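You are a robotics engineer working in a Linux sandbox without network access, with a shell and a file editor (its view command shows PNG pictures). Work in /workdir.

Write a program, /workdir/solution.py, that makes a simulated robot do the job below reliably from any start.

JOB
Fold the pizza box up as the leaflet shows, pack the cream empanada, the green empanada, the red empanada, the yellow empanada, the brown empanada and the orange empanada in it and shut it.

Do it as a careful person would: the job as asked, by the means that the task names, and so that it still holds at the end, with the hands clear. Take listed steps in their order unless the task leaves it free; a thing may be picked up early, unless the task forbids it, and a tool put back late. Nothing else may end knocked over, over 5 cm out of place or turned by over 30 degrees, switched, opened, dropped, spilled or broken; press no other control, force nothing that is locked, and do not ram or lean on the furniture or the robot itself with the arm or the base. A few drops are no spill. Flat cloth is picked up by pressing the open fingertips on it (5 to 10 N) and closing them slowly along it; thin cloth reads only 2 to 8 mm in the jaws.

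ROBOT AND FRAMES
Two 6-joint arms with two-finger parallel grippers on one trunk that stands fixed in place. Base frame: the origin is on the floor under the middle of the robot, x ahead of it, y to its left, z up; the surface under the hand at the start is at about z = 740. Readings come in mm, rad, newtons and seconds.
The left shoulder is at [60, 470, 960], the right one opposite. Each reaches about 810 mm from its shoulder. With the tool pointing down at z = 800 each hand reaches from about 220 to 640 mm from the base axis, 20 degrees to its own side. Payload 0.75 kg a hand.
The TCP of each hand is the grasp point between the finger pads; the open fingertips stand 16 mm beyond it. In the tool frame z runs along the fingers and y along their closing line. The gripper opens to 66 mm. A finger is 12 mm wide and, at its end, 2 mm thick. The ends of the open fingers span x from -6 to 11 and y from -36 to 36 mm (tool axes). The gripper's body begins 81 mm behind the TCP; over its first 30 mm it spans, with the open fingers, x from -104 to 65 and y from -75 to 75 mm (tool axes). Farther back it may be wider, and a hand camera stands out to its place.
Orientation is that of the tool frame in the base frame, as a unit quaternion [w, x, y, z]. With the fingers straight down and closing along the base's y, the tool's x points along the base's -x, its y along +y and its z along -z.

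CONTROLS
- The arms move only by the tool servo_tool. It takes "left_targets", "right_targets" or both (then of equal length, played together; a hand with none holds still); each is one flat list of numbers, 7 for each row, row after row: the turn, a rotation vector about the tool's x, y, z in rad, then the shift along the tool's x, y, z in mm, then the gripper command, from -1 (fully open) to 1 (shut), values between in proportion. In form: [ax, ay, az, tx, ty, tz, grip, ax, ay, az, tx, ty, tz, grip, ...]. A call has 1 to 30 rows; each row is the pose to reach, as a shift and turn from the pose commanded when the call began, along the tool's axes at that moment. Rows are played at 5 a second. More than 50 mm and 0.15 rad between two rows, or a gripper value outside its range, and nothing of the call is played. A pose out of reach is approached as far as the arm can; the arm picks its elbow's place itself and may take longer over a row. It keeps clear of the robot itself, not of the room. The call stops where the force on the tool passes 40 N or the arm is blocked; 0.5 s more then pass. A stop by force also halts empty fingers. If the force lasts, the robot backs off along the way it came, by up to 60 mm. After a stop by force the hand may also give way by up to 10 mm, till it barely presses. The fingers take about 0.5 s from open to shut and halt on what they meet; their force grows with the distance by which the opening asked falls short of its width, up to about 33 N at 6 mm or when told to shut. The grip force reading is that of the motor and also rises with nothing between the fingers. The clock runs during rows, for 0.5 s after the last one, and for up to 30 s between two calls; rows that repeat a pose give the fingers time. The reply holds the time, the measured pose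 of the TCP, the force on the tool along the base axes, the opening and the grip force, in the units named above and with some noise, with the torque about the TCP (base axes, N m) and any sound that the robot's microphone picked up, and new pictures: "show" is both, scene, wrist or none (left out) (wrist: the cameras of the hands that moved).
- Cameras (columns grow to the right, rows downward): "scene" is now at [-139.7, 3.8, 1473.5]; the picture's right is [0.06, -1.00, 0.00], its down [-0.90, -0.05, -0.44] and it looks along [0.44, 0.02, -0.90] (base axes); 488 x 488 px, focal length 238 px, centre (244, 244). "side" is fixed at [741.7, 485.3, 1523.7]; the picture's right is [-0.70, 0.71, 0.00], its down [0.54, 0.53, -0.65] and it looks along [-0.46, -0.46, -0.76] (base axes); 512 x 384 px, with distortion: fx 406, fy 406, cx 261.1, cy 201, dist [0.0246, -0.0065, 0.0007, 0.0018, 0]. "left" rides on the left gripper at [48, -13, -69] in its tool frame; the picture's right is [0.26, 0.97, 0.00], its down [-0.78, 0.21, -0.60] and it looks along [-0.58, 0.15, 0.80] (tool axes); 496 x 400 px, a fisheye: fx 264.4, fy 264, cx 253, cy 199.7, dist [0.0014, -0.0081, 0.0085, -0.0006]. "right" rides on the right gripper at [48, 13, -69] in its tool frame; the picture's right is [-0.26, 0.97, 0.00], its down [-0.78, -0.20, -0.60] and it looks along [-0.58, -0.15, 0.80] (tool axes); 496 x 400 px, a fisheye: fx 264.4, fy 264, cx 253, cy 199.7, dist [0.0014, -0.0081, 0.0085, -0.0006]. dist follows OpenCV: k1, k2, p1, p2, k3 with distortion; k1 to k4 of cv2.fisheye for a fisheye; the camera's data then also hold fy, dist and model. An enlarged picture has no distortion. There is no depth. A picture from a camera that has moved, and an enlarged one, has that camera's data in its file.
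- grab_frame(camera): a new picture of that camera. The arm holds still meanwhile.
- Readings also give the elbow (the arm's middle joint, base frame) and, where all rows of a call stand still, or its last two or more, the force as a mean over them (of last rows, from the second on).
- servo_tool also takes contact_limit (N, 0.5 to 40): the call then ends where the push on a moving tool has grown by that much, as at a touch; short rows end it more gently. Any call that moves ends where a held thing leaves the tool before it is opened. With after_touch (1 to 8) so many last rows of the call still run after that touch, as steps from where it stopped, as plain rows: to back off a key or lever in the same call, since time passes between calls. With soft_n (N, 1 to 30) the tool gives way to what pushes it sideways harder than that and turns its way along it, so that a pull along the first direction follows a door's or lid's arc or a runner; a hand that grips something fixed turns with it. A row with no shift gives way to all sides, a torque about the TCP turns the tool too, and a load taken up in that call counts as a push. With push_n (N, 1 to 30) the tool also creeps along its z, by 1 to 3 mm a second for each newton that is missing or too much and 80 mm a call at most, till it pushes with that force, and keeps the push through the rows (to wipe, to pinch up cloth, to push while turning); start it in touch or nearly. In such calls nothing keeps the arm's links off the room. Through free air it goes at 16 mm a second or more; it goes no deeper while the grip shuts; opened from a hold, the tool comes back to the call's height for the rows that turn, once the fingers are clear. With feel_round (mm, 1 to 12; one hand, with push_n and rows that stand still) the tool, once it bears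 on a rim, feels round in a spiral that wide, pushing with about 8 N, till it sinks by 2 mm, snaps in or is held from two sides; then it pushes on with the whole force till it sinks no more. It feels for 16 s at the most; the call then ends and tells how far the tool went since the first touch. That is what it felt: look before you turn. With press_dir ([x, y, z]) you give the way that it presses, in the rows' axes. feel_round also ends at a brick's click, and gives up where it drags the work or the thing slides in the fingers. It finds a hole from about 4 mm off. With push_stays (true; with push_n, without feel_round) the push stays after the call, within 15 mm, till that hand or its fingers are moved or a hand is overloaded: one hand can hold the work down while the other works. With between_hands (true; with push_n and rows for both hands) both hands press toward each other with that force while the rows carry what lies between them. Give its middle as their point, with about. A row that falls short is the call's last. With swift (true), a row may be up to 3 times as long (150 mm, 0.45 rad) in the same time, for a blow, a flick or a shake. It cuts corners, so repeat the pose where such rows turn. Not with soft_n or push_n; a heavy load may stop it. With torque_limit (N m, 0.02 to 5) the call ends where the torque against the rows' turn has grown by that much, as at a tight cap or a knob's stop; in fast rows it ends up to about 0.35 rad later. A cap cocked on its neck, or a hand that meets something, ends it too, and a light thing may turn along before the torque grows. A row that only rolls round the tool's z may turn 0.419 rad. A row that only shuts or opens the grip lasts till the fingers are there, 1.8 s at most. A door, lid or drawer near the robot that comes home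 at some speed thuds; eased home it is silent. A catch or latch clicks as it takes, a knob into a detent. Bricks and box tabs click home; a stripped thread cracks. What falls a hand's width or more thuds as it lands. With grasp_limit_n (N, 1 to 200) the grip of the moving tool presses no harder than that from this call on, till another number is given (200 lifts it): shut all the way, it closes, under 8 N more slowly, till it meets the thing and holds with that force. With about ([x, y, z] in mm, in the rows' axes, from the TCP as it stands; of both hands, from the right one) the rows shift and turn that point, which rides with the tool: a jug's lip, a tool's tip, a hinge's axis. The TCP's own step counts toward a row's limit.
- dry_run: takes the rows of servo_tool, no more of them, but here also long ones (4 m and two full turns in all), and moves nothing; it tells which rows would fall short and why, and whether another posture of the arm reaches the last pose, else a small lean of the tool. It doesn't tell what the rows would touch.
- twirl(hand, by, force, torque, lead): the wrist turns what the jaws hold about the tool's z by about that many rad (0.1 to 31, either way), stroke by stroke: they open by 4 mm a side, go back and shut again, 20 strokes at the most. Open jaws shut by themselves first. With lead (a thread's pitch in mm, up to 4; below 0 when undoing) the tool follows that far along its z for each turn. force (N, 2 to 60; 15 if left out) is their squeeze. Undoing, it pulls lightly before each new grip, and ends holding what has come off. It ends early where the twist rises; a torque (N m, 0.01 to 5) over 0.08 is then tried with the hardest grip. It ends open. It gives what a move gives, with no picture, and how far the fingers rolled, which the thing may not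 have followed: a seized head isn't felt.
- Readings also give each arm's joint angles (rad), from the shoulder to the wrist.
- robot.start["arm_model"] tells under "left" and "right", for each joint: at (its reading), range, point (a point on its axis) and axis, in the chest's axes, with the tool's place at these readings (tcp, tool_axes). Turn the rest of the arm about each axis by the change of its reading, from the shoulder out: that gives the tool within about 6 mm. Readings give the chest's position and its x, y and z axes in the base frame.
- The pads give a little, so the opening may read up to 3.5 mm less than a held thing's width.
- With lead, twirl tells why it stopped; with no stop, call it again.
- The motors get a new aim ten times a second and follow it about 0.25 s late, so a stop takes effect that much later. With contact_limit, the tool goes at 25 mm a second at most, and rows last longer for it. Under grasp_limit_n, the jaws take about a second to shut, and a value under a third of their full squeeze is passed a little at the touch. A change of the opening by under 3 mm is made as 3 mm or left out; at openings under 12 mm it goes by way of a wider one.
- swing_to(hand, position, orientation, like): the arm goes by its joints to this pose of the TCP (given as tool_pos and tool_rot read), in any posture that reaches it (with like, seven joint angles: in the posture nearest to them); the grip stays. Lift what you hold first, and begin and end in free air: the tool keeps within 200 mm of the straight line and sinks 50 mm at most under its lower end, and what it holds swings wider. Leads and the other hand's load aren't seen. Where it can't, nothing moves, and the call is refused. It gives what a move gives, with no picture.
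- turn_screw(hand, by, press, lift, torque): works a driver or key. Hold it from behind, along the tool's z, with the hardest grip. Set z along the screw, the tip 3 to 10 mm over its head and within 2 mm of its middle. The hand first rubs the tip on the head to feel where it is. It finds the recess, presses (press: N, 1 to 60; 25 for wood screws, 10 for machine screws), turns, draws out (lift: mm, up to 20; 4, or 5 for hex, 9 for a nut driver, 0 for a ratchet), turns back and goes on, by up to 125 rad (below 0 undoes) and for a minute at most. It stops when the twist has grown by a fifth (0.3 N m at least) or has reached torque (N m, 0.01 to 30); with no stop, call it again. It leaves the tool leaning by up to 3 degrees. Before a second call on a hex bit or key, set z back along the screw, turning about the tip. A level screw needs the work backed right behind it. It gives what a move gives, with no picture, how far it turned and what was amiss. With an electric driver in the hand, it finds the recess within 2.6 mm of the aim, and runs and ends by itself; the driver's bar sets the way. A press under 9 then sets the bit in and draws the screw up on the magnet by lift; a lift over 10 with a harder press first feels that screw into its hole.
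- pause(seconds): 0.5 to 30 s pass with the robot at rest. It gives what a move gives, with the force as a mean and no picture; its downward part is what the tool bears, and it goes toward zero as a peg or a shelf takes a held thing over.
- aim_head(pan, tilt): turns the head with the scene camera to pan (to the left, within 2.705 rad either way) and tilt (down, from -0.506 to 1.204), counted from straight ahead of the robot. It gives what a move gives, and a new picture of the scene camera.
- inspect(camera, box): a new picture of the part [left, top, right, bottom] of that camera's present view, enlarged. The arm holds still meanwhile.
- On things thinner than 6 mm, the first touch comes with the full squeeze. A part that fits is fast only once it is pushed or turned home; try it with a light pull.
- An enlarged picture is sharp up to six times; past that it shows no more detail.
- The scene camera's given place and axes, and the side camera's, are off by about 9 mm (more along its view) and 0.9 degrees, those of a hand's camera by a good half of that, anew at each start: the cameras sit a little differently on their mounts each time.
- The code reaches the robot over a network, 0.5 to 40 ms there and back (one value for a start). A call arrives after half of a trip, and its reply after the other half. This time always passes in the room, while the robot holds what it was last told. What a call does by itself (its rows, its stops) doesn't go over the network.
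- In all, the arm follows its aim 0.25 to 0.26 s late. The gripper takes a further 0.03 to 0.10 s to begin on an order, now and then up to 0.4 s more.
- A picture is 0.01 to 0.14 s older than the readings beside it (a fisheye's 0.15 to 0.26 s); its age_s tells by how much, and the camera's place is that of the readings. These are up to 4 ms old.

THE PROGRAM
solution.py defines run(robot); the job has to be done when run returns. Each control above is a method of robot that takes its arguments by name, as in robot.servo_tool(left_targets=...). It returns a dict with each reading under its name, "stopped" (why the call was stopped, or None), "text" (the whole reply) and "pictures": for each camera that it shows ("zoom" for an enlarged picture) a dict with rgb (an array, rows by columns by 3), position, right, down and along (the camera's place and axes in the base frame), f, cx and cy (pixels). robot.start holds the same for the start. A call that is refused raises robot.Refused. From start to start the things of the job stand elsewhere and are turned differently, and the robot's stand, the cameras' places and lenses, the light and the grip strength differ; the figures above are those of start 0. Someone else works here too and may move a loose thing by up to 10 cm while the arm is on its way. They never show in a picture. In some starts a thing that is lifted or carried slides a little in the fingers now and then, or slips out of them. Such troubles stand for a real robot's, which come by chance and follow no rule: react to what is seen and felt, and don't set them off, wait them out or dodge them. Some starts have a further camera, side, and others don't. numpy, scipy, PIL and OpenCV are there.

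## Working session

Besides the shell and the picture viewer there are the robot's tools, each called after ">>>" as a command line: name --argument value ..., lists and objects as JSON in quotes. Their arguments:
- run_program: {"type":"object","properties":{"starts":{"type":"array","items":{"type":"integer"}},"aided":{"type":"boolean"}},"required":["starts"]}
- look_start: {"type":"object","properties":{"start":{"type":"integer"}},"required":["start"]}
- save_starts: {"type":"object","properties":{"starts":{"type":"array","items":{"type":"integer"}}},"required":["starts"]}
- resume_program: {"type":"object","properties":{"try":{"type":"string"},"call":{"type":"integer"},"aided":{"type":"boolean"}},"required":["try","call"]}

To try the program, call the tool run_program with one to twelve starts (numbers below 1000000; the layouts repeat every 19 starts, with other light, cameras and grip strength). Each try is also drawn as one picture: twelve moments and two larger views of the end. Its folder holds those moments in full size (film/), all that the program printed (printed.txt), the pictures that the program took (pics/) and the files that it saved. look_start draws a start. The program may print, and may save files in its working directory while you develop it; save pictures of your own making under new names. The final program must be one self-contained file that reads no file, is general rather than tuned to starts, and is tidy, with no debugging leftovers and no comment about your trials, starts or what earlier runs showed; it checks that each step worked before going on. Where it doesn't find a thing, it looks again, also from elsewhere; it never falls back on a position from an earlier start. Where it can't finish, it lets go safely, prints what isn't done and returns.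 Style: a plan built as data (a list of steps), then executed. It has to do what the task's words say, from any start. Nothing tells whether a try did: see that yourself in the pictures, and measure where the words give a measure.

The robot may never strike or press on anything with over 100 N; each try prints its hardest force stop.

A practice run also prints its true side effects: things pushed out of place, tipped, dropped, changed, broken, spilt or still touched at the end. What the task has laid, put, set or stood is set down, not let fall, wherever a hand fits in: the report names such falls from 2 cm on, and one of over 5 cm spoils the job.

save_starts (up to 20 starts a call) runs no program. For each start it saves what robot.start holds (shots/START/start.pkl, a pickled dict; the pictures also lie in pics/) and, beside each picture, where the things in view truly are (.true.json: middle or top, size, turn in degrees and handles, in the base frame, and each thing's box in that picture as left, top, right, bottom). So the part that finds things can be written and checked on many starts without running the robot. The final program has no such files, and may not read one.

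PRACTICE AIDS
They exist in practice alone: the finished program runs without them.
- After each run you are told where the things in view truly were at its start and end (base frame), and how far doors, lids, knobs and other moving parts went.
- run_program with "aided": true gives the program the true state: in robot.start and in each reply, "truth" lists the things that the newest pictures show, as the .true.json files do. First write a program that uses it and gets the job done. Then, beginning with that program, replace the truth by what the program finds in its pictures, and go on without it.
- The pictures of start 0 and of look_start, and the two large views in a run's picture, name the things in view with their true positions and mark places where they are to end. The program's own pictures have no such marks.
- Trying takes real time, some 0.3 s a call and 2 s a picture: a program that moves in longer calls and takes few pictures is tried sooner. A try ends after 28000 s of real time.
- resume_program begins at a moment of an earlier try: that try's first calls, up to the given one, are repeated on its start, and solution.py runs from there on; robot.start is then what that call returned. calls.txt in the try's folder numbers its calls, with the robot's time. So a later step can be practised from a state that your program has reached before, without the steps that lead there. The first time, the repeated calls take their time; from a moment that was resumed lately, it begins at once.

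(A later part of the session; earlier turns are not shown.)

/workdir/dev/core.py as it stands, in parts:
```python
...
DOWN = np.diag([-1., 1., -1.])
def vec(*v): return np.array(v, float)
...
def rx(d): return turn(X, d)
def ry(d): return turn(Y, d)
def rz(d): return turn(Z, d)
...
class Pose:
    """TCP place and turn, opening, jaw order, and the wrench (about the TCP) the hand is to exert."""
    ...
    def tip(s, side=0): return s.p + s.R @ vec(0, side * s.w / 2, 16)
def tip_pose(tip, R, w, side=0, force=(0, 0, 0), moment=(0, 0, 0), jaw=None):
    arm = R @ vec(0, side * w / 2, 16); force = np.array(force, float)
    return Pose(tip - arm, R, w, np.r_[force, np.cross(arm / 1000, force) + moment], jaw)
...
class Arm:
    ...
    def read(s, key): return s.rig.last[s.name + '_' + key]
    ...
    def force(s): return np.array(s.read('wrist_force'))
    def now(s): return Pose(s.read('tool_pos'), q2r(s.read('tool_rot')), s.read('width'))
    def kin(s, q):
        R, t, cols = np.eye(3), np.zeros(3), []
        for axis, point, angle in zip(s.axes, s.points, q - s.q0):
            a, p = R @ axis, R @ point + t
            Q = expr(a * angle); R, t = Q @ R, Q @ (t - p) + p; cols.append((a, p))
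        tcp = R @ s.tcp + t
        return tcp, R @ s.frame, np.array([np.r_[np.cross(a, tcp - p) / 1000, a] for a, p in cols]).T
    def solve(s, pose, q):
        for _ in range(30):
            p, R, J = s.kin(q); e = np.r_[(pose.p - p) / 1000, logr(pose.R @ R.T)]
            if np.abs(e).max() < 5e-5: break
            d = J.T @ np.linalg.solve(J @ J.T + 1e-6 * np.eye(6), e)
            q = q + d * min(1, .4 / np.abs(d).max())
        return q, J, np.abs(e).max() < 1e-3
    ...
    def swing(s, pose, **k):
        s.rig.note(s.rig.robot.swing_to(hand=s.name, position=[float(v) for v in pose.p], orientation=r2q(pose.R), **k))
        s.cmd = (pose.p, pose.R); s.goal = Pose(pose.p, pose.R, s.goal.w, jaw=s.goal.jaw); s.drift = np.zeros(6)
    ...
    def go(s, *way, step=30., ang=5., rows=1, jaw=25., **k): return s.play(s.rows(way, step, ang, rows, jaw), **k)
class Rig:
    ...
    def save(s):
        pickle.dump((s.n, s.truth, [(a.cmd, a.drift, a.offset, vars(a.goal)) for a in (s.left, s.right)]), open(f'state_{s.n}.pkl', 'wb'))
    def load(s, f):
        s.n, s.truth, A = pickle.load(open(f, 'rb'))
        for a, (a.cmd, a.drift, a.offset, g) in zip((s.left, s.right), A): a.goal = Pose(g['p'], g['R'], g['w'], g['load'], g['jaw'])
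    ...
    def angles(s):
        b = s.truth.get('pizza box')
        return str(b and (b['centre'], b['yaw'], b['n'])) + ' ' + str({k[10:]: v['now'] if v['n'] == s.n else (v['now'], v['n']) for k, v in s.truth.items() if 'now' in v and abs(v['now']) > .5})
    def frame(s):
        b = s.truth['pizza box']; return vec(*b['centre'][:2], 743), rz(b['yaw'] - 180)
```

View /workdir/runs/032_start18/film.png

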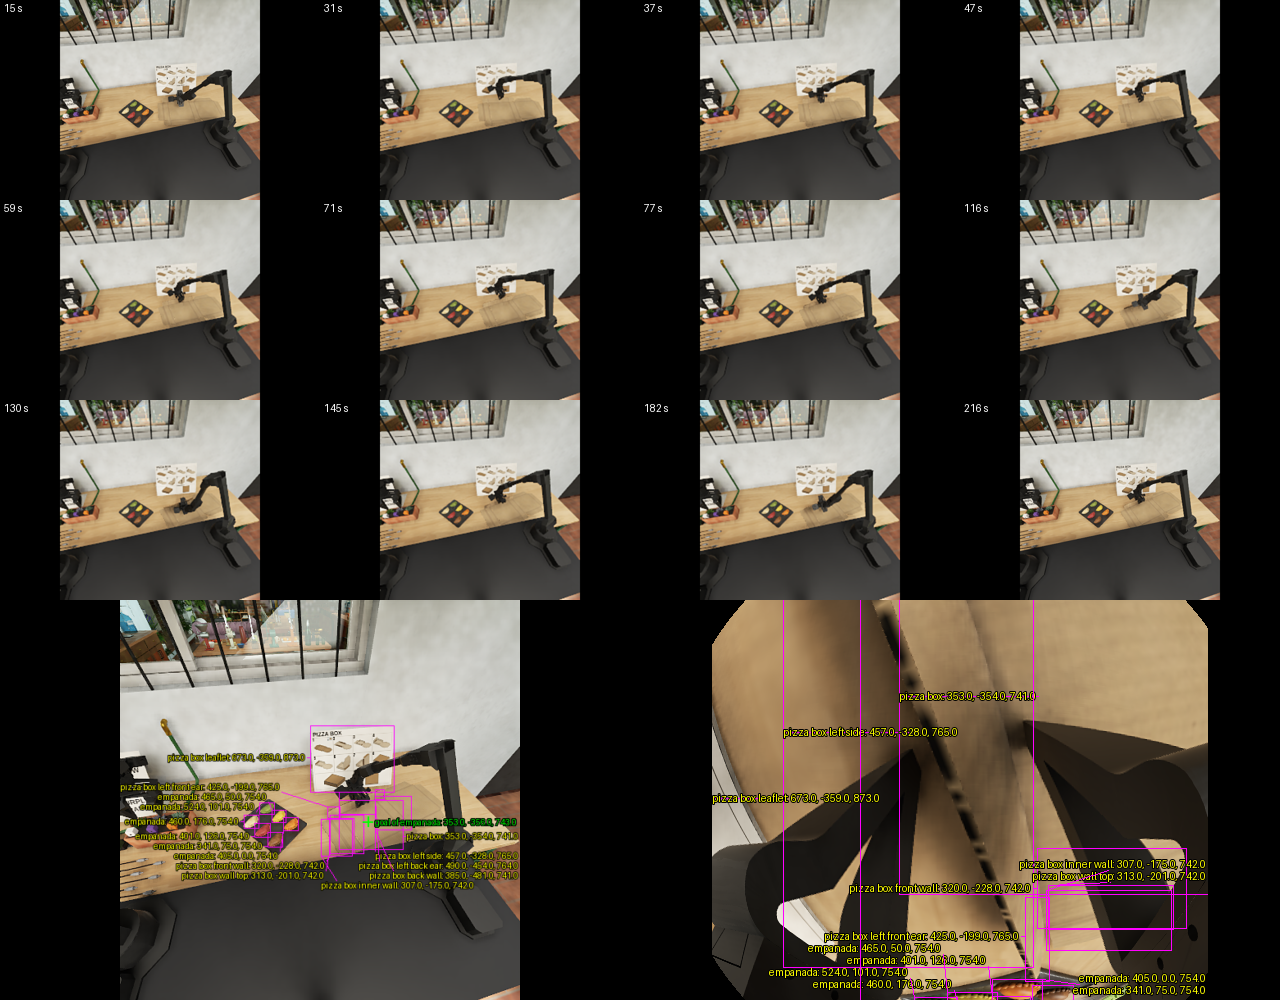

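```bash
cd /workdir && cat > dev/kin.py <<'EOF'
exec(open('/workdir/dev/core.py').read())
class _R: start=pickle.load(open('/workdir/shots/0/start.pkl','rb'))
G=Rig(_R)
def track(a,poses):
    p=poses[0].p; sh=a.points[0]
    q=vec(np.arctan2(p[1]-sh[1],p[0]-sh[0]),.3,1.4,0,1.4,0)
    R=a.kin(q)[1]; d=R.T@poses[0].R; q[5]=np.arctan2(d[1,0],d[0,0])
    Q=[]
    for po in poses:
        q,J,ok=a.solve(po,q)
        if not ok: return None
        Q.append(q)
    Q=np.array(Q)
    k=np.round((Q[:,5].max()+Q[:,5].min())/2/(2*np.pi)); Q[:,5]-=2*np.pi*k
    return Q
def margin(a,Q):
    if Q is None: return -9,0
    return min((Q-a.limits[:,0]).min(),(a.limits[:,1]-Q).min()),np.abs(Q[:,4]).min()
EOF
cat > tmp/k1.py <<'EOF'
exec(open('/workdir/dev/kin.py').read())
import json,glob
F={'far':(101,0,0),'near':(-101,0,180),'fwing':(97,-270,0),'nwing':(-97,-270,180),'flap':(0,-358,-90),'inner':(0,155,90),'front':(0,107,90)}
for a in (G.right,G.left):
  for c in [(390,-80),(390,-160),(390,-240),(390,-320),(430,-160),(430,-280)]:
    out=[]
    for k,(x,y,yaw) in F.items():
        best=None
        for s in (1,-1):
            Fm=rz(yaw); o=vec(c[0]+x,c[1]+y,743)
            P=[tip_pose(o,Fm@ry(L)@rz(90*s)@DOWN,46,s) for L in np.arange(3,-47,-2.5)]
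            m=margin(a,track(a,P))
            if best is None or m[0]>best[0]: best=m+(s,)
        out.append('%s %.2f/%.2f/%+d'%((k,)+best))
    print(a.name,c,' | '.join(out))
for s in range(19):
    T={}
    for f in glob.glob(f'shots/{s}/pics/*.true.json'):
        j=json.load(open(f)); 
        for t in (j if isinstance(j,list) else j.get('things',[])): T[t['name']]=t
    b=T['pizza box'];l=T.get('pizza box leaflet');sh=T['baking sheet']
    print(s,b['centre'][:2],(b['yaw'])%360-180,'leaf',l and (l['centre'],l['yaw'],l['size']),'sheet',sh['centre'][:2],sh['yaw'])
EOF
python tmp/k1.py
```

```text
right (390, -80) far -9.00/0.00/+1 | near 0.24/0.76/+1 | fwing 0.50/0.18/+1 | nwing 0.56/0.31/-1 | flap 0.62/0.56/+1 | inner -9.00/0.00/+1 | front -9.00/0.00/+1
right (390, -160) far 0.23/0.50/+1 | near 0.40/0.60/+1 | fwing 0.14/0.06/+1 | nwing 0.45/0.25/-1 | flap 0.66/0.56/+1 | inner -0.00/0.54/-1 | front 0.23/0.54/-1
right (390, -240) far 0.38/0.36/+1 | near 0.50/0.46/+1 | fwing 0.14/0.06/-1 | nwing 0.45/0.25/-1 | flap 0.68/0.56/+1 | inner 0.33/0.54/-1 | front 0.44/0.54/-1
right (390, -320) far 0.47/0.23/+1 | near 0.57/0.34/+1 | fwing 0.50/0.18/-1 | nwing 0.56/0.31/-1 | flap 0.66/0.55/+1 | inner 0.51/0.54/-1 | front 0.59/0.55/-1
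right (430, -160) far 0.05/0.50/+1 | near 0.31/0.65/+1 | fwing 0.16/0.07/+1 | nwing 0.54/0.32/+1 | flap 0.60/0.65/+1 | inner -9.00/0.00/+1 | front 0.11/0.61/-1
right (430, -280) far 0.31/0.29/+1 | near 0.47/0.45/+1 | fwing 0.41/0.12/-1 | nwing 0.53/0.35/+1 | flap 0.61/0.64/+1 | inner 0.34/0.62/-1 | front 0.44/0.62/-1
left (390, -80) far -9.00/0.00/+1 | near -9.00/0.00/+1 | fwing -9.00/0.00/+1 | nwing -9.00/0.00/+1 | flap -9.00/0.00/+1 | inner -9.00/0.00/+1 | front -9.00/0.00/+1
left (390, -160) far -9.00/0.00/+1 | near -9.00/0.00/+1 | fwing -9.00/0.00/+1 | nwing -9.00/0.00/+1 | flap -9.00/0.00/+1 | inner -9.00/0.00/+1 | front -9.00/0.00/+1
left (390, -240) far -9.00/0.00/+1 | near -9.00/0.00/+1 | fwing -9.00/0.00/+1 | nwing -9.00/0.00/+1 | flap -9.00/0.00/+1 | inner -9.00/0.00/+1 | front -9.00/0.00/+1
left (390, -320) far -9.00/0.00/+1 | near -9.00/0.00/+1 | fwing -9.00/0.00/+1 | nwing -9.00/0.00/+1 | flap -9.00/0.00/+1 | inner -9.00/0.00/+1 | front -9.00/0.00/+1
left (430, -160) far -9.00/0.00/+1 | near -9.00/0.00/+1 | fwing -9.00/0.00/+1 | nwing -9.00/0.00/+1 | flap -9.00/0.00/+1 | inner -9.00/0.00/+1 | front -9.00/0.00/+1
left (430, -280) far -9.00/0.00/+1 | near -9.00/0.00/+1 | fwing -9.00/0.00/+1 | nwing -9.00/0.00/+1 | flap -9.00/0.00/+1 | inner -9.00/0.00/+1 | front -9.00/0.00/+1
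0 [362.0, -110.0] -8.0 leaf None sheet [373.0, 252.0] -174.0
1 [412.0, -269.0] -36.0 leaf None sheet [438.0, 183.0] 72.0
2 [468.0, -434.0] 3.0 leaf None sheet [428.0, 116.0] -68.0
3 [418.0, -178.0] 9.0 leaf None sheet [588.0, 238.0] -162.0
4 [359.0, -200.0] -1.0 leaf None sheet [508.0, 236.0] -95.0
5 [477.0, -319.0] -38.0 leaf None sheet [488.0, 174.0] -147.0
6 [322.0, -353.0] 28.0 leaf ([690.0, -284.0, 873.0], -81.0, [420.0, 193.0, 265.0]) sheet [430.0, 124.0] 42.0
7 [482.0, -236.0] 20.0 leaf None sheet [461.0, 148.0] -145.0
8 [410.0, -341.0] -7.0 leaf None sheet [425.0, -19.0] -164.0
9 [360.0, -299.0] 29.0 leaf None sheet [428.0, 218.0] 96.0Traceback (most recent call last):
  File "/workdir/tmp/k1.py", line 21, in <module>
    b=T['pizza box'];l=T.get('pizza box leaflet');sh=T['baking sheet']
                                                     ~^^^^^^^^^^^^^^^^
KeyError: 'baking sheet'
```

```bash
cd /workdir && cat >> dev/core.py <<'EOF'
def track(a, poses):
    p = poses[0].p; sh = a.points[0]
    q = vec(np.arctan2(p[1] - sh[1], p[0] - sh[0]), .3, 1.4, 0, 1.4, 0)
    d = a.kin(q)[1].T @ poses[0].R; q[5] = np.arctan2(d[1, 0], d[0, 0]); Q = []
    for po in poses:
        q, J, ok = a.solve(po, q)
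        if not ok: return None
        Q.append(q)
    Q = np.array(Q); Q[:, 5] -= 2 * np.pi * np.round((Q[:, 5].max() + Q[:, 5].min()) / 4 / np.pi)
    return Q
def ease(a, Q):
    if Q is None: return -9
    return min((Q - a.limits[:, 0]).min(), (a.limits[:, 1] - Q).min(), np.abs(Q[:, 4]).min())
def like(q): return [float(v) for v in np.insert(q, 2, 0)]
HINGE = {'far': (101.4, 0, 0, 48), 'near': (-101.4, 0, 180, 48), 'fwing': (97, -270, 0, 40), 'nwing': (-97, -270, 180, 40), 'flap': (0, -358, -90, 40), 'inner': (0, 154.7, 90, 52.6), 'front': (0, 106.6, 90, 48)}
class Fold:
    def __init__(s, g, name, along=0, lean=46):
        s.g, s.a, s.name, s.along = g, g.right, name, along; s.place(); best = None
        for s.s in (1, -1):
            for s.beta in (0, 10, -10, 20, -20):
                Q = track(s.a, [s.P(0, L, 46) for L in np.arange(-3, lean + 1, 3)])
                score = min(ease(s.a, Q), .35) - abs(s.beta) * .003 + .01 * ease(s.a, Q)
                if best is None or score > best[0]: best = score, s.s, s.beta, Q
        _, s.s, s.beta, s.Q = best; print(name, 's', s.s, 'beta', s.beta, 'ease %.2f' % ease(s.a, s.Q))
    def place(s):
        c, B = s.g.frame(); x, y, yaw, s.len = HINGE[s.name]; s.F = B @ rz(yaw); s.o = c + B @ vec(x, y, 0) + s.F @ vec(0, s.along, 0)
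    def P(s, d, L, w, P=0, f=0, M=0, jaw=None, z=0):
        R = s.F @ ry(-L) @ rx(s.beta) @ rz(90 * s.s) @ DOWN
        return tip_pose(s.o + s.F @ vec(-d, 0, z + 6 * abs(np.sin(np.radians(s.beta)))), R, w, s.s, s.F @ vec(-f, 0, -P), s.F @ vec(0, -M, 0), jaw)
    def rep(s, tag):
        c, B = s.g.frame(); x, y, yaw, _ = HINGE[s.name]; F = B @ rz(yaw); o = c + B @ vec(x, y, 0); n = s.a.now(); zz = F.T @ n.R[:, 2]
        print(s.g.n, tag, 'in', F.T @ (n.tip(s.s) - o), 'L %.0f' % np.degrees(np.arctan2(zz[0], -zz[2])), 'F', F.T @ s.a.force(), 'M %.2f' % (F.T @ s.a.read('moment'))[1], 'w', n.w, 'gf', s.a.read('finger_force'), s.g.angles())
    def arrive(s, d, w, z=90):
        s.a.swing(s.P(d, 0, w, z=z), like=like(s.Q[0]))
def brief(s):
    b = s.truth.get('pizza box'); ab = lambda k: ''.join(w[0] for w in k[10:].split()) if k[10:] != 'lid' else 'lid'
    return '%s %s%s ' % (b['centre'], (b['yaw']) % 360 - 180, '' if b['n'] == s.n else '(old)') + ' '.join('%s=%.0f%s' % (ab(k), v['now'], '' if v['n'] == s.n else "'") for k, v in s.truth.items() if 'now' in v and abs(v['now']) > 2)
Rig.angles = brief
EOF
cat > dev/p6.py <<'EOF'
def raise_flap(g, name, along=0, over=45, flatten=False):
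    k=Fold(g,name,along); a=k.a; P=k.P; n=k.len; w0=min(66,n+16); d0=(w0-n)/2
    k.arrive(d0,w0)
    a.go(P(d0,-2.8,w0,z=10),free=True)
    a.go(P(d0,-2.8,w0),P(d0,-2.8,w0,28,4),step=4)
    a.go(P(d0,-2.8,n+7,30,8,jaw=0),rows=5,jaw=70,grasp_limit_n=24,show='wrist'); k.rep('pinch')
    a.go(P(d0,15,n+7,30,8,.6,jaw=0),P(d0,46,n+7,28,8,.6,jaw=0),ang=3,show='wrist'); k.rep('roll')
    a.go(P(0,46,w0,15),rows=2,jaw=70,grasp_limit_n=200)
    a.go(P(0,0,w0,15),P(0,0,w0,26,4),show='wrist'); k.rep('back')
    a.go(P(0,0,n-5,28,6,jaw=0),rows=5,jaw=70,grasp_limit_n=22,show='wrist'); k.rep('pinch')
    w=a.now().w
    a.go(P(0,15,w,28,6,.4,jaw=0),P(0,46,w,26,6,.5,jaw=0),ang=3,show='wrist'); k.rep('roll')
    a.go(P(0,46,w0-6,15),rows=2,jaw=70,grasp_limit_n=200)
    a.go(P(0,0,w0-6,15),P(0,0,w0-6,26,4),show='wrist'); k.rep('back')
    a.go(P(0,0,n*.7,28,6),P(1,0,2,28,4,jaw=0),rows=3,show='wrist'); k.rep('clamp')
    a.go(P(1,over,2,12,0,.4,jaw=0),ang=3,show='wrist'); k.rep('over')
    a.go(P(1,0,2,8,jaw=0),P(1,0,2,0,jaw=0),P(12,0,40,z=4),P(12,0,40,z=60),free=True,show='wrist'); k.rep('up'); g.save()
    if flatten:
        k.place()
        a.go(P(43,0,66,z=55),P(43,0,66,z=8),free=True)
        a.go(P(43,0,66),P(43,0,66,20),step=4)
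        a.go(P(43,35,60,20),ang=4,show='wrist'); k.rep('lean')
        for w in (40,25,15,10):
            a.go(P(43,35,w,20),jaw=8,show='wrist'); k.rep('flat')
        a.go(P(43,35,60,15),P(43,0,66,15),P(43,0,66),P(43,0,66,z=60),free=True,show='wrist'); k.rep('up'); g.save()
def run(robot):
    g=Rig(robot)
    g.left.swing(Pose([330,400,1050],DOWN,66))
    raise_flap(g,'nwing',flatten=True)
EOF
cat dev/core.py dev/p6.py > solution.py
```

```text
(no output)
```

>>> run_program --starts '[3]' --aided true

```text
start 3: the program ran to its end; ended at 43 s after 23 calls; force stops 1, the hardest at 40 N; side effects: none; picture: runs/033_start3/film.png
truly, at the start (base frame, mm): pizza box middle [418.0, -178.0, 742.0], turned -171.0 degrees; empanada middle [518.0, 296.0, 754.0], turned -158.0 degrees; pizza box inside top [418.0, -180.0, 743.0], turned -171.0 degrees; empanada middle [612.0, 326.0, 754.0], turned -168.0 degrees; empanada middle [542.0, 221.0, 754.0], turned -165.0 degrees; empanada middle [636.0, 252.0, 754.0], turned -155.0 degrees; empanada middle [566.0, 147.0, 754.0], turned -157.0 degrees; empanada middle [660.0, 177.0, 754.0], turned -166.0 degrees; pizza box right front ear middle [274.0, -66.0, 742.0], turned to -0.0 degrees (shut 90.0, open 0.0); pizza box front wall middle [399.0, -49.0, 742.0], turned to -0.0 degrees (shut 90.0, open 0.0); pizza box wall top middle [395.0, -22.0, 742.0], turned to 0.0 degrees (shut 90.0, open 0.0); pizza box right side middle [294.0, -197.0, 742.0], turned to -0.0 degrees (shut 90.0, open 0.0); pizza box inner wall middle [390.0, 5.0, 742.0], turned to 0.0 degrees (shut 90.0, open 0.0); pizza box left front ear middle [522.0, -29.0, 742.0], turned to -0.0 degrees (shut 90.0, open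 0.0); baking sheet middle [588.0, 238.0, 744.0], turned -162.0 degrees; pizza box left side middle [542.0, -160.0, 742.0], turned to -0.0 degrees (shut 90.0, open 0.0)
truly, at the end (base frame, mm): pizza box middle [482.0, -187.0, 742.0], turned -178.0 degrees; empanada middle [518.0, 296.0, 754.0], turned -158.0 degrees; pizza box inside top [482.0, -189.0, 743.0], turned -178.0 degrees; empanada middle [612.0, 326.0, 754.0], turned -168.0 degrees; empanada middle [542.0, 221.0, 754.0], turned -165.0 degrees; empanada middle [636.0, 252.0, 754.0], turned -155.0 degrees; empanada middle [566.0, 147.0, 754.0], turned -157.0 degrees; empanada middle [660.0, 177.0, 754.0], turned -166.0 degrees; pizza box right lid wing middle [376.0, -451.0, 747.0], turned to 15.9 degrees (shut 90.0, open 0.0); pizza box lid middle [491.0, -443.0, 741.0], turned to 0.0 degrees (shut 90.0, open 0.0); pizza box lid flap middle [495.0, -564.0, 742.0], turned to 0.2 degrees (shut 90.0, open 0.0); pizza box right back ear middle [361.0, -322.0, 742.0], turned to 0.0 degrees (shut 90.0, open 0.0); pizza box back wall middle [486.0, -318.0, 742.0], turned to -0.0 degrees (shut 90.0, open 0.0); pizza box left lid wing middle [607.0, -442.0, 742.0], turned to 0.1 degrees (shut 90.0, open 0.0); pizza box left back ear middle [612.0, -312.0, 742.0], turned to -0.0 degrees (shut 90.0, open 0.0); pizza box right side middle [356.0, -192.0, 742.0], turned to 0.4 degrees (shut 90.0, open 0.0)
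truly, parts that move: pizza box right front ear turns from 90 (shut) to 0 (open) degrees: -0 at the start, -0 to -0 on the way, -0 at the end; pizza box front wall turns from 90 (shut) to 0 (open) degrees: -0 at the start, -0 to -0 on the way, -0 at the end; pizza box wall top turns from 90 (shut) to 0 (open) degrees: 0 at the start, 0 to 0 on the way, 0 at the end; pizza box right side turns from 90 (shut) to 0 (open) degrees: -0 at the start, -0 to 0.4 on the way, 0.4 at the end; pizza box inner wall turns from 90 (shut) to 0 (open) degrees: 0 at the start, 0 to 0 on the way, 0 at the end; pizza box left front ear turns from 90 (shut) to 0 (open) degrees: -0 at the start, -0 to -0 on the way, -0 at the end; pizza box left side turns from 90 (shut) to 0 (open) degrees: -0 at the start, -0 to -0 on the way, -0 at the end; pizza box right back ear turns from 90 (shut) to 0 (open) degrees: -0 at the start, -0 to -0 on the way, 0 at the end
nwing s 1 beta 0 ease 0.38
5 pinch in [-7.2 -0.5 -0.4] L -3 F [13.2  0.1 30.8] M 0.59 w 49.3 gf 19.8 [418.0, -179.0, 742.0] 9.0 
6 roll in [4.9 2.3 1.7] L 44 F [ 4.7 -0.4  1.8] M 0.02 w 0.3 gf 0.1 [420.0, -177.0, 742.0] 9.0 rlw=18
8 back in [ 2.3 -4.   0.5] L -0 F [-0.4 -3.2 12.9] M 0.30 w 55.5 gf 0.0 [425.0, -180.0, 742.0] 8.0 rlw=15
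9 pinch in [ 1.1 -2.7 -0.1] L 1 F [15.3 -2.  35.3] M 0.44 w 36.5 gf 19.0 [424.0, -182.0, 742.0] 7.0 rlw=15
10 roll in [-0.7  0.4 -0.5] L 47 F [14.7 -0.6 30.3] M 0.20 w 36.5 gf 19.1 [424.0, -182.0, 742.0] 7.0 rlw=61
12 back in [-1.7 -3.7 -0.2] L -0 F [-0.5 -2.1 12.9] M 0.29 w 49.9 gf 0.0 [426.0, -182.0, 742.0] 7.0 rlw=29
13 clamp in [ 0.8 -3.7  0.8] L 0 F [15.   0.8 34.4] M 0.49 w 30.7 gf 32.6 [460.0, -187.0, 742.0] 3.0 rlw=31
  [14] stopped in row 5 (right hand): the force on the tool passed its limit at 40 N (the readings are from after the stop); the commanded pose is now the measured one
14 over in [ 4.4 -4.1  1.4] L 8 F [-1.5  0.7  4.8] M 0.11 w 34.1 gf 9.5 [462.0, -186.0, 742.0] 4.0 rlw=31
15 up in [11.6 -5.7 62.8] L -1 F [ 1.2 -0.6 -3. ] M 0.02 w 40.0 gf 0.1 [478.0, -189.0, 742.0] 2.0 rlw=29
18 lean in [-38.4   5.2  -0.6] L 36 F [ 7.1  1.4 21.8] M 0.24 w 57.4 gf 0.1 [478.0, -189.0, 742.0] 2.0 rlw=16
19 flat in [-35.7   6.4  -0.8] L 37 F [11.4  1.9 22.7] M 0.09 w 36.8 gf 0.0 [477.0, -188.0, 742.0] 2.0 rlw=16
20 flat in [-34.6   7.   -0.9] L 37 F [12.9  1.9 22.7] M 0.00 w 22.2 gf 0.1 [477.0, -188.0, 742.0] 2.0 rlw=16
21 flat in [-34.5   7.3  -1. ] L 37 F [14.3  2.1 23. ] M -0.04 w 12.0 gf 0.1 [477.0, -188.0, 742.0] 2.0 rlw=16
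22 flat in [-35.    7.1  -0.9] L 37 F [12.2  1.9 23.6] M -0.25 w 9.9 gf 0.0 [478.0, -188.0, 742.0] 2.0 rlw=16
23 up in [-41.4   1.2  59.8] L 0 F [-0.4 -0.6 -1.8] M 0.03 w 64.6 gf 0.0 [482.0, -187.0, 742.0] 2.0 rlw=16
```

```bash
cd /workdir && cat > dev/p6.py <<'EOF'
def follow(k,d=0):
    n=k.a.now(); e=k.F.T@(n.tip(k.s)-k.o); k.o=k.o+k.F@vec(e[0]+d,0,0)
def raise_flap(g, name, along=0, over=45, flatten=False):
    k=Fold(g,name,along); a=k.a; P=k.P; n=k.len; w0=min(66,n+16); d0=(w0-n)/2
    k.arrive(d0,w0)
    a.go(P(d0,-2.8,w0,z=10),free=True)
    a.go(P(d0,-2.8,w0),P(d0,-2.8,w0,28,4),step=4)
    a.go(P(d0,-2.8,n+7,30,8,jaw=0),rows=5,jaw=70,grasp_limit_n=24,show='wrist'); k.rep('pinch')
    w=a.now().w; d=w+2.5-n; follow(k,d)
    a.go(P(d,12,w,30,6,.6,jaw=0),P(d,44,w-2,28,6,.6,jaw=0),ang=3,show='wrist'); k.rep('roll')
    for i in range(6):
        a.go(P(0,44,w0,15),rows=2,jaw=70,grasp_limit_n=200)
        a.go(P(0,0,w0,15),P(0,0,w0,26,4),show='wrist'); k.rep('back')
        a.go(P(0,0,n-8,26,2,jaw=0),rows=5,jaw=70,grasp_limit_n=24,show='wrist'); k.rep('pinch')
        w=a.now().w; follow(k)
        if w<n*.5: break
        a.go(P(0,15,w,26,4,.4,jaw=0),P(0,46,w,24,4,.5,jaw=0),ang=3,show='wrist'); k.rep('roll'); follow(k)
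    a.go(P(1,0,2,20,jaw=0),rows=3,grasp_limit_n=200,show='wrist'); k.rep('clamp'); follow(k,1)
    a.go(P(1,over,2,12,0,.4,jaw=0),ang=3,show='wrist'); k.rep('over')
    a.go(P(1,0,2,8,jaw=0),P(1,0,2,0,jaw=0),P(12,0,40,z=4),P(12,0,40,z=60),free=True,show='wrist'); k.rep('up'); g.save()
    if flatten:
        k.place()
        a.go(P(43,0,66,z=55),P(43,0,66,z=8),free=True)
        a.go(P(43,0,66),P(43,0,66,20),step=4)
        a.go(P(43,35,60,20),ang=4,show='wrist'); k.rep('lean')
        for w in (40,25,15,10):
            a.go(P(43,35,w,20),jaw=8,show='wrist'); k.rep('flat')
        a.go(P(43,35,60,15),P(43,0,66,15),P(43,0,66),P(43,0,66,z=60),free=True,show='wrist'); k.rep('up'); g.save()
def run(robot):
    g=Rig(robot)
    g.left.swing(Pose([330,400,1050],DOWN,66))
    raise_flap(g,'nwing',flatten=True)
EOF
cat dev/core.py dev/p6.py > solution.py
```

```text
(no output)
```

>>> run_program --starts '[3]' --aided true

```text
start 3: the program ran to its end; ended at 56 s after 28 calls; force stops 1, the hardest at 52 N; side effects: pz box right dust is still touched; picture: runs/034_start3/film.png
truly, at the start (base frame, mm): pizza box middle [418.0, -178.0, 742.0], turned -171.0 degrees; empanada middle [518.0, 296.0, 754.0], turned -158.0 degrees; pizza box inside top [418.0, -180.0, 743.0], turned -171.0 degrees; empanada middle [612.0, 326.0, 754.0], turned -168.0 degrees; empanada middle [542.0, 221.0, 754.0], turned -165.0 degrees; empanada middle [636.0, 252.0, 754.0], turned -155.0 degrees; empanada middle [566.0, 147.0, 754.0], turned -157.0 degrees; empanada middle [660.0, 177.0, 754.0], turned -166.0 degrees; pizza box right front ear middle [274.0, -66.0, 742.0], turned to -0.0 degrees (shut 90.0, open 0.0); pizza box front wall middle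 [399.0, -49.0, 742.0], turned to -0.0 degrees (shut 90.0, open 0.0); pizza box wall top middle [395.0, -22.0, 742.0], turned to 0.0 degrees (shut 90.0, open 0.0); pizza box right side middle [294.0, -197.0, 742.0], turned to -0.0 degrees (shut 90.0, open 0.0); pizza box inner wall middle [390.0, 5.0, 742.0], turned to 0.0 degrees (shut 90.0, open 0.0); pizza box left front ear middle [522.0, -29.0, 742.0], turned to -0.0 degrees (shut 90.0, open 0.0); baking sheet middle [588.0, 238.0, 744.0], turned -162.0 degrees; pizza box left side middle [542.0, -160.0, 742.0], turned to -0.0 degrees (shut 90.0, open 0.0)
truly, at the end (base frame, mm): pizza box middle [441.0, -183.0, 742.0], turned -176.0 degrees; empanada middle [518.0, 296.0, 754.0], turned -158.0 degrees; pizza box inside top [441.0, -185.0, 743.0], turned -176.0 degrees; empanada middle [612.0, 326.0, 754.0], turned -168.0 degrees; empanada middle [542.0, 221.0, 754.0], turned -165.0 degrees; empanada middle [636.0, 252.0, 754.0], turned -155.0 degrees; empanada middle [566.0, 147.0, 754.0], turned -157.0 degrees; empanada middle [660.0, 177.0, 754.0], turned -166.0 degrees; pizza box right lid wing middle [363.0, -449.0, 760.0], turned to 85.7 degrees (shut 90.0, open 0.0); pizza box lid middle [461.0, -438.0, 741.0], turned to 0.1 degrees (shut 90.0, open 0.0); pizza box lid flap middle [470.0, -559.0, 742.0], turned to 0.2 degrees (shut 90.0, open 0.0); pizza box right back ear middle [326.0, -322.0, 742.0], turned to 0.1 degrees (shut 90.0, open 0.0); pizza box back wall middle [451.0, -313.0, 742.0], turned to -0.1 degrees (shut 90.0, open 0.0); pizza box left lid wing middle [577.0, -433.0, 742.0], turned to 0.2 degrees (shut 90.0, open 0.0); pizza box left back ear middle [576.0, -303.0, 742.0], turned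 to 0.0 degrees (shut 90.0, open 0.0); pizza box right side middle [316.0, -192.0, 742.0], turned to 0.0 degrees (shut 90.0, open 0.0)
truly, parts that move: pizza box right front ear turns from 90 (shut) to 0 (open) degrees: -0 at the start, -0 to -0 on the way, -0 at the end; pizza box front wall turns from 90 (shut) to 0 (open) degrees: -0 at the start, -0 to -0 on the way, -0 at the end; pizza box wall top turns from 90 (shut) to 0 (open) degrees: 0 at the start, 0 to 0 on the way, 0 at the end; pizza box right side turns from 90 (shut) to 0 (open) degrees: -0 at the start, -0 to -0 on the way, 0 at the end; pizza box inner wall turns from 90 (shut) to 0 (open) degrees: 0 at the start, 0 to 0 on the way, 0 at the end; pizza box left front ear turns from 90 (shut) to 0 (open) degrees: -0 at the start, -0 to -0 on the way, -0 at the end; pizza box left side turns from 90 (shut) to 0 (open) degrees: -0 at the start, -0 to -0 on the way, -0 at the end; pizza box right back ear turns from 90 (shut) to 0 (open) degrees: -0 at the start, -0 to 0.1 on the way, 0.1 at the end
nwing s 1 beta 0 ease 0.38
5 pinch in [-7.3  0.5 -0.3] L -3 F [14.9 -0.  32.1] M 0.70 w 49.6 gf 20.3 [418.0, -178.0, 742.0] 9.0 
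6 roll in [6.6 2.1 2. ] L 43 F [2.8 0.2 1.7] M -0.06 w 0.0 gf 25.1 [418.0, -177.0, 742.0] 9.0 rlw=15
8 back in [ 1.4 -3.4  0.7] L -1 F [-2.4 -1.3 11. ] M 0.30 w 56.3 gf 0.1 [421.0, -180.0, 742.0] 8.0 rlw=14
9 pinch in [ 1.9 -2.4  0.1] L 1 F [12.5  0.7 33.6] M 0.55 w 36.8 gf 21.4 [416.0, -181.0, 742.0] 8.0 rlw=14
10 roll in [ 0.6  0.6 -0.5] L 45 F [ 7.4 -0.5 26. ] M 0.28 w 36.6 gf 21.4 [416.0, -181.0, 742.0] 8.0 rlw=58
12 back in [-0.6 -3.4  0.2] L -1 F [-2.3 -1.6 10.1] M 0.20 w 55.7 gf 0.4 [416.0, -181.0, 742.0] 8.0 rlw=26
13 pinch in [-0.8 -0.9 -0.3] L 1 F [13.7  0.6 35. ] M 0.49 w 35.2 gf 19.9 [415.0, -182.0, 742.0] 7.0 rlw=27
14 roll in [-0.8  2.2  0.5] L 45 F [ 6.8  0.5 29.4] M 0.16 w 32.2 gf 17.8 [415.0, -182.0, 742.0] 7.0 rlw=74
16 back in [-2.  -2.4  0.2] L -1 F [-2.7 -2.2  9.5] M 0.30 w 56.2 gf 0.6 [415.0, -182.0, 742.0] 7.0 rlw=35
17 pinch in [-2.8  0.7  0. ] L -1 F [-2.   0.9 15.5] M 0.28 w 13.8 gf 8.8 [414.0, -183.0, 742.0] 6.0 rlw=69
18 clamp in [ 0.2  0.6 -0.4] L 1 F [ 8.5  1.8 24.4] M 0.24 w 3.5 gf 9.3 [414.0, -184.0, 742.0] 6.0 rlw=85
19 over in [0.5 2.8 0.6] L 44 F [ 8.3  3.2 24.2] M 1.83 w 9.4 gf 33.5 [419.0, -182.0, 742.0] 6.0 rlw=117
20 up in [-14.3   2.4  60.6] L -1 F [ 0.9 -0.3 -2.3] M 0.02 w 39.8 gf 0.1 [427.0, -184.0, 742.0] 3.0 rlw=63
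23 lean in [-40.4   3.3  -0.5] L 35 F [ 5.5  0.9 21.8] M 0.39 w 58.7 gf 0.0 [427.0, -184.0, 742.0] 3.0 rlw=84
24 flat in [-34.5   3.5  -0.6] L 37 F [10.3  1.6 22.5] M 0.13 w 38.4 gf 0.1 [427.0, -184.0, 742.0] 3.0 rlw=108
25 flat in [-32.4   3.3  -0.9] L 37 F [13.5  0.3 24.4] M 0.04 w 23.4 gf 0.0 [427.0, -184.0, 742.0] 3.0 rlw=131
26 flat in [-31.8   3.2  -0.8] L 37 F [13.6  2.  25.4] M -0.16 w 13.1 gf 0.1 [428.0, -184.0, 742.0] 3.0 rlw=155
27 flat in [-31.2   4.   -0.9] L 37 F [15.1  1.2 26.2] M -0.30 w 10.7 gf 3.3 [429.0, -183.0, 742.0] 3.0 rlw=159
  [28] stopped in row 2 (right hand): the force on the tool passed its limit at 52 N (the readings are from after the stop); the commanded pose is now the measured one
28 up in [-31.9   0.7  -0.6] L 38 F [ 7.9 -0.6 19.5] M 0.22 w 57.4 gf 0.1 [441.0, -183.0, 742.0] 4.0 rlw=86
```

```bash
cd /workdir && cat > dev/prim.py <<'EOF'
sind=lambda d: np.sin(np.radians(d)); cosd=lambda d: np.cos(np.radians(d))
def follow(k,d=0):
    n=k.a.now(); e=k.F.T@(n.tip(k.s)-k.o); k.o=k.o+k.F@vec(e[0]+d,0,0)
def span(n,d,s,L): return d*cosd(L)+np.sqrt(max(n*n-(s+d*sind(L))**2,0))
def raise_flap(g, name, along=0, end=155, pics='wrist'):
    k=Fold(g,name,along); a=k.a; P=k.P; n=k.len; w0=min(66,n+18); d0=(w0-n)/2
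    k.arrive(d0,w0)
    a.go(P(d0,-2.8,w0,z=10),free=True)
    a.go(P(d0,-2.8,w0),P(d0,-2.8,w0,8),P(1,-3,n+2,8),P(1,-3,n+2,28,4),step=4,jaw=5)
    a.go(P(1,-3,n-1,30,6,jaw=0),rows=4,jaw=70,grasp_limit_n=24,show=pics); k.rep('pinch1')
    w=a.now().w; follow(k,w+2.5-n)
    a.go(P(0,12,w,30,6,.6,jaw=0),P(0,46,w,28,6,.6,jaw=0),ang=3,show=pics); k.rep('roll1'); follow(k)
    d=15; w0=min(66,n+d+6)
    a.go(P(0,46,w+12,12),rows=2,jaw=70,grasp_limit_n=200)
    a.go(P(0,20,w0,12),P(0,5,w0),P(0,0,w0,z=4),P(d,0,w0,z=4),P(d,0,w0),P(d,0,w0,26,2),step=8,show=pics); k.rep('back')
    a.go(P(d,0,n*cosd(17)+d-2,28,2,jaw=0),rows=4,jaw=70,grasp_limit_n=22,show=pics); k.rep('pinch2')
    w=a.now().w; s=n*sind(17); follow(k,d)
    a.go(*[P(d,L,w+span(n,d,s,L)-span(n,d,s,0),26,4,min(.5,L*.03),jaw=0) for L in np.arange(3,46,3)],show=pics); k.rep('roll2'); follow(k,d)
    w=a.now().w
    a.go(P(d,45,w+8,12),rows=2,jaw=70,grasp_limit_n=200)
    d3=66-n*cosd(36)-1 if n>45 else 30; w0=66
    a.go(P(d,20,w0,12),P(d,5,w0),P(d,0,w0,z=4),P(d3,0,w0,z=4),P(d3,0,w0),P(d3,0,w0,22),step=8,show=pics); k.rep('back')
    way=[]
    for t in np.linspace(0,1,21):
        th=38+(end-38)*t; L=42*min(1,t*1.8)
        w=d3*cosd(L)+n*cosd(th-L) if th-L<90 else d3*sind(th)/sind(th-L)
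        way.append(P(d3,L,w+2*(th>80),22,2))
    a.go(*way[:12],show=pics); k.rep('curl')
    a.go(*way[12:],show=pics); k.rep('flat'); follow(k,d3)
    a.go(P(d3,42,50,12),P(d3,10,60,12),P(d3,0,60),P(d3,0,60,z=60),jaw=6,free=True,show='wrist'); k.rep('up'); g.save()
EOF
cat > dev/p7.py <<'EOF'
def run(robot):
    g=Rig(robot)
    g.left.swing(Pose([330,400,1050],DOWN,66))
    raise_flap(g,'far',end=145)
    raise_flap(g,'near',end=145)
EOF
cat dev/core.py dev/prim.py dev/p7.py > solution.py
```

```text
(no output)
```

>>> run_program --starts '[3]' --aided true

```text
start 3: the program ran to its end; ended at 73 s after 29 calls; force stops 0; side effects: none; picture: runs/035_start3/film.png
truly, at the start (base frame, mm): pizza box middle [418.0, -178.0, 742.0], turned -171.0 degrees; empanada middle [518.0, 296.0, 754.0], turned -158.0 degrees; pizza box inside top [418.0, -180.0, 743.0], turned -171.0 degrees; empanada middle [612.0, 326.0, 754.0], turned -168.0 degrees; empanada middle [542.0, 221.0, 754.0], turned -165.0 degrees; empanada middle [636.0, 252.0, 754.0], turned -155.0 degrees; empanada middle [566.0, 147.0, 754.0], turned -157.0 degrees; empanada middle [660.0, 177.0, 754.0], turned -166.0 degrees; pizza box right front ear middle [274.0, -66.0, 742.0], turned to -0.0 degrees (shut 90.0, open 0.0); pizza box front wall middle [399.0, -49.0, 742.0], turned to -0.0 degrees (shut 90.0, open 0.0); pizza box wall top middle [395.0, -22.0, 742.0], turned to 0.0 degrees (shut 90.0, open 0.0); pizza box right side middle [294.0, -197.0, 742.0], turned to -0.0 degrees (shut 90.0, open 0.0); pizza box inner wall middle [390.0, 5.0, 742.0], turned to 0.0 degrees (shut 90.0, open 0.0); pizza box left front ear middle [522.0, -29.0, 742.0], turned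 to -0.0 degrees (shut 90.0, open 0.0); baking sheet middle [588.0, 238.0, 744.0], turned -162.0 degrees; pizza box left side middle [542.0, -160.0, 742.0], turned to -0.0 degrees (shut 90.0, open 0.0)
truly, at the end (base frame, mm): pizza box middle [418.0, -189.0, 742.0], turned -177.0 degrees; empanada middle [518.0, 296.0, 754.0], turned -158.0 degrees; pizza box inside top [418.0, -191.0, 743.0], turned -177.0 degrees; empanada middle [612.0, 326.0, 754.0], turned -168.0 degrees; empanada middle [542.0, 221.0, 754.0], turned -165.0 degrees; empanada middle [636.0, 252.0, 754.0], turned -155.0 degrees; empanada middle [566.0, 147.0, 754.0], turned -157.0 degrees; empanada middle [660.0, 177.0, 754.0], turned -166.0 degrees; pizza box right side middle [292.0, -195.0, 742.0], turned to 0.0 degrees (shut 90.0, open 0.0); pizza box right front ear middle [286.0, -63.0, 742.0], turned to 0.3 degrees (shut 90.0, open 0.0); pizza box right back ear middle [299.0, -325.0, 742.0], turned to 0.2 degrees (shut 90.0, open 0.0); pizza box front wall middle [411.0, -59.0, 742.0], turned to 0.0 degrees (shut 90.0, open 0.0); pizza box back wall middle [424.0, -320.0, 742.0], turned to -0.0 degrees (shut 90.0, open 0.0); pizza box wall top middle [410.0, -31.0, 742.0], turned to -0.0 degrees (shut 90.0, open 0.0); pizza box inner wall middle [409.0, -4.0, 742.0], turned to -0.0 degrees (shut 90.0, open 0.0); pizza box left side middle [543.0, -183.0, 742.0], turned to 0.1 degrees (shut 90.0, open 0.0)
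truly, parts that move: pizza box right front ear turns from 90 (shut) to 0 (open) degrees: -0 at the start, -0 to 0.3 on the way, 0.3 at the end; pizza box front wall turns from 90 (shut) to 0 (open) degrees: -0 at the start, -0 to 0.1 on the way, 0 at the end; pizza box wall top turns from 90 (shut) to 0 (open) degrees: 0 at the start, 0 to 0 on the way, -0 at the end; pizza box right side turns from 90 (shut) to 0 (open) degrees: -0 at the start, -0.5 to 0.1 on the way, 0 at the end; pizza box inner wall turns from 90 (shut) to 0 (open) degrees: 0 at the start, 0 to 0 on the way, -0 at the end; pizza box left front ear turns from 90 (shut) to 0 (open) degrees: -0 at the start, -0 to 0.4 on the way, 0.3 at the end; pizza box left side turns from 90 (shut) to 0 (open) degrees: -0 at the start, -0 to 0.1 on the way, 0.1 at the end; pizza box right back ear turns from 90 (shut) to 0 (open) degrees: -0 at the start, -0 to 0.2 on the way, 0.2 at the end
far s 1 beta 0 ease 0.11
5 pinch1 in [17.8  0.2 -1.8] L -3 F [13.1  2.  19.6] M 0.12 w 30.6 gf 21.8 [408.0, -180.0, 741.0] 8.0 
6 roll1 in [19.   9.1 -0. ] L 44 F [ 1.2  0.8 21.2] M -0.12 w 0.0 gf 4.2 [391.0, -183.0, 741.0] 7.0 
8 back in [ 8.5  1.4 -1.9] L 0 F [ 8.9  2.7 24.9] M 0.85 w 65.3 gf 0.0 [388.0, -182.0, 742.0] 7.0 
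9 pinch2 in [ 8.5  3.1 -1.7] L -1 F [ 1.3  1.6 20.3] M 0.51 w 40.2 gf 14.9 [389.0, -182.0, 742.0] 7.0 
10 roll2 in [ 6.4 13.7  0.5] L 43 F [-1.6  1.5 20.5] M -0.07 w 0.0 gf 0.1 [388.0, -184.0, 742.0] 7.0 
12 back in [ 0.6  4.2 -1.8] L -0 F [ 4.9  0.9 21.4] M 0.84 w 65.8 gf 0.0 [384.0, -186.0, 741.0] 7.0 
13 curl in [-5.2 12.7  1.3] L 41 F [ 2.5  3.7 13.9] M 0.15 w 47.4 gf 0.0 [383.0, -188.0, 741.0] 7.0 
14 flat in [-4.1 13.1  1. ] L 42 F [ 2.3  1.9 20.1] M -0.06 w 15.4 gf 0.1 [386.0, -190.0, 741.0] 8.0 
15 up in [-2.2  7.6 55.6] L -0 F [-0.   0.5 -2.3] M -0.02 w 59.5 gf 0.1 [384.0, -190.0, 742.0] 8.0 
near s 1 beta 0 ease 0.44
  [18] right hand out of reach, approached as far as the arm can: row 4 (row 4: the arm would meet the robot's body; short by 9.0 mm and 0.017 rad)
19 pinch1 in [29.1  3.5 -0.3] L -3 F [3.3 2.3 3.6] M -0.00 w 19.4 gf 3.3 [402.0, -189.0, 742.0] 5.0 
20 roll1 in [ 7.7 -1.9  0.8] L 43 F [4.1 1.1 1.8] M 0.09 w 0.0 gf 3.1 [411.0, -189.0, 742.0] 4.0 
22 back in [-3.1 -1.8  1.1] L 0 F [-1.   0.1  1.9] M -0.02 w 65.9 gf 0.0 [415.0, -188.0, 742.0] 3.0 
23 pinch2 in [15.1  2.  -0.5] L 1 F [-0.4  0.6  3.5] M -0.02 w 18.2 gf 0.6 [411.0, -189.0, 742.0] 4.0 
24 roll2 in [ 8.3 -3.2 -1.8] L 43 F [3.9 2.3 1.4] M 0.08 w 0.0 gf 0.1 [409.0, -189.0, 742.0] 4.0 
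26 back in [ 3.2 -4.   2.1] L 0 F [ 0.1 -0.2  1.6] M 0.03 w 65.8 gf 0.0 [414.0, -189.0, 742.0] 3.0 
27 curl in [-3.7 -4.7 -1.2] L 40 F [3.5 2.7 1.4] M 0.02 w 48.8 gf 0.1 [414.0, -189.0, 742.0] 3.0 
28 flat in [-3.1 -3.6 -1.5] L 40 F [3.6 1.6 1.3] M -0.04 w 17.6 gf 0.2 [414.0, -189.0, 741.0] 3.0 
29 up in [-4.  -9.2 73.3] L -2 F [-0.2  0.  -2.7] M 0.01 w 60.0 gf 0.2 [418.0, -189.0, 742.0] 3.0
```

```bash
cd /workdir && python - <<'EOF'
import re
s=open('dev/core.py').read()
s=s.replace("R = s.F @ ry(-L) @ rx(s.beta)","R = s.F @ ry(-L - s.tilt) @ rx(s.beta)")
s=s.replace("s.g, s.a, s.name, s.along = g, g.right, name, along;","s.g, s.a, s.name, s.along = g, g.right, name, along; s.tilt = 0;")
s=s.replace("'in', F.T @ (n.tip(s.s) - o),","'in', F.T @ (n.tip(s.s) - o), 'out', (F.T @ (n.tip(-s.s) - o))[::2],")
open('dev/core.py','w').write(s)
EOF
cat > dev/prim.py <<'EOF'
sind=lambda d: np.sin(np.radians(d)); cosd=lambda d: np.cos(np.radians(d))
def follow(k,d=0,z=True):
    n=k.a.now(); e=k.F.T@(n.tip(k.s)-k.o); k.o=k.o+k.F@vec(e[0]+d,0,0)
def span(n,d,s,L): return d*cosd(L)+np.sqrt(max(n*n-(s+d*sind(L))**2,0))
def level(k,d,w):
    a=k.a; P=k.P; zs=[]; up=6*abs(sind(k.beta))
    for side,L in ((1,6),(-1,-10)):
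        def T(z,f=0):
            p=P(d,L,w); s=k.s*side; t=p.tip(s); t[2]=k.o[2]+up+z+(side-1)*1.5
            return tip_pose(t,p.R,w,s,(0,0,-f))
        a.go(T(7),ang=8)
        z=0
        for _ in range(5):
            a.go(T(z,12),step=4); m=a.now().tip(k.s*side)[2]-k.o[2]-up-(side-1)*1.5; f=a.force()[2]
            print('   touch',side,'%.1f'%m,f)
            if f>7: break
            z-=3
        zs.append(m)
        if side==1: k.o=k.o+Z*m; zs[0]=0
    k.tilt+=np.degrees((zs[1]-zs[0])/w); print('   level tilt %.1f z %.1f'%(k.tilt,k.o[2]))
def raise_flap(g, name, along=0, end=155, pics='wrist'):
    k=Fold(g,name,along); a=k.a; P=k.P; n=k.len; w0=min(66,n+18); d0=(w0-n)/2
    k.arrive(d0,w0)
    a.go(P(d0,0,w0,z=15),free=True)
    level(k,d0,w0); L0=-np.degrees(3/(n+4))
    a.go(P(d0,-2.6,w0,4),P(3,L0,n+5,6),P(3,L0,n+5,30,4),step=4,jaw=5,show=pics); k.rep('press')
    a.go(P(5,L0,n+3,30,12,jaw=n+2),P(7,L0,n,30,12,jaw=0),P(9,L0,n,30,12,jaw=0),rows=2,jaw=70,grasp_limit_n=24,show=pics); k.rep('pinch1')
    w=a.now().w; d=max(0,w+2.5-n); follow(k,d)
    a.go(P(d+4,10,w,30,12,.5,jaw=0),P(d+10,25,w,30,12,.6,jaw=0),P(d+10,46,w,28,6,.5,jaw=0),ang=3,show=pics); k.rep('roll1'); follow(k,d)
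    if a.now().w<20: raise SystemExit
    d=15; w0=min(66,n+d+6)
    a.go(P(0,46,w+12,12),rows=2,jaw=70,grasp_limit_n=200)
    a.go(P(0,20,w0,12),P(0,5,w0),P(0,0,w0,z=4),P(d,0,w0,z=4),P(d,0,w0),P(d,0,w0,28,4),step=8,show=pics); k.rep('back')
    w=n*cosd(17)+d-2
    a.go(P(d+2,0,w,28,10,jaw=0),rows=4,jaw=70,grasp_limit_n=22,show=pics); k.rep('pinch2')
    w=a.now().w; s=n*sind(17); follow(k,d)
    a.go(*[P(d+min(L,24)/4,L,w+span(n,d,s,L)-span(n,d,s,0),26,8,min(.5,L*.03),jaw=0) for L in np.arange(3,46,3)],show=pics); k.rep('roll2'); follow(k,d)
    w=a.now().w
    a.go(P(d,45,w+8,12),rows=2,jaw=70,grasp_limit_n=200)
    d3=66-n*cosd(36)-1 if n>45 else 30; w0=66
    a.go(P(d,20,w0,12),P(d,5,w0),P(d,0,w0,z=4),P(d3,0,w0,z=4),P(d3,0,w0),P(d3,0,w0,22),step=8,show=pics); k.rep('back')
    way=[]
    for t in np.linspace(0,1,21):
        th=38+(end-38)*t; L=42*min(1,t*1.8)
        w=d3*cosd(L)+n*cosd(th-L) if th-L<90 else d3*sind(th)/sind(th-L)
        way.append(P(d3,L,w+2*(th>80),22,6))
    a.go(*way[:12],show=pics); k.rep('curl')
    a.go(*way[12:],show=pics); k.rep('flat'); follow(k,d3)
    a.go(P(d3,42,50,12),P(d3,10,60,12),P(d3,0,60),P(d3,0,60,z=60),jaw=6,free=True,show='wrist'); k.rep('up'); g.save()
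EOF
cat > dev/p7.py <<'EOF'
def run(robot):
    g=Rig(robot)
    g.left.swing(Pose([330,400,1050],DOWN,66))
    raise_flap(g,'near',end=145)
    raise_flap(g,'far',along=-40,end=145)
EOF
cat dev/core.py dev/prim.py dev/p7.py > solution.py
```

```text
(no output)
```

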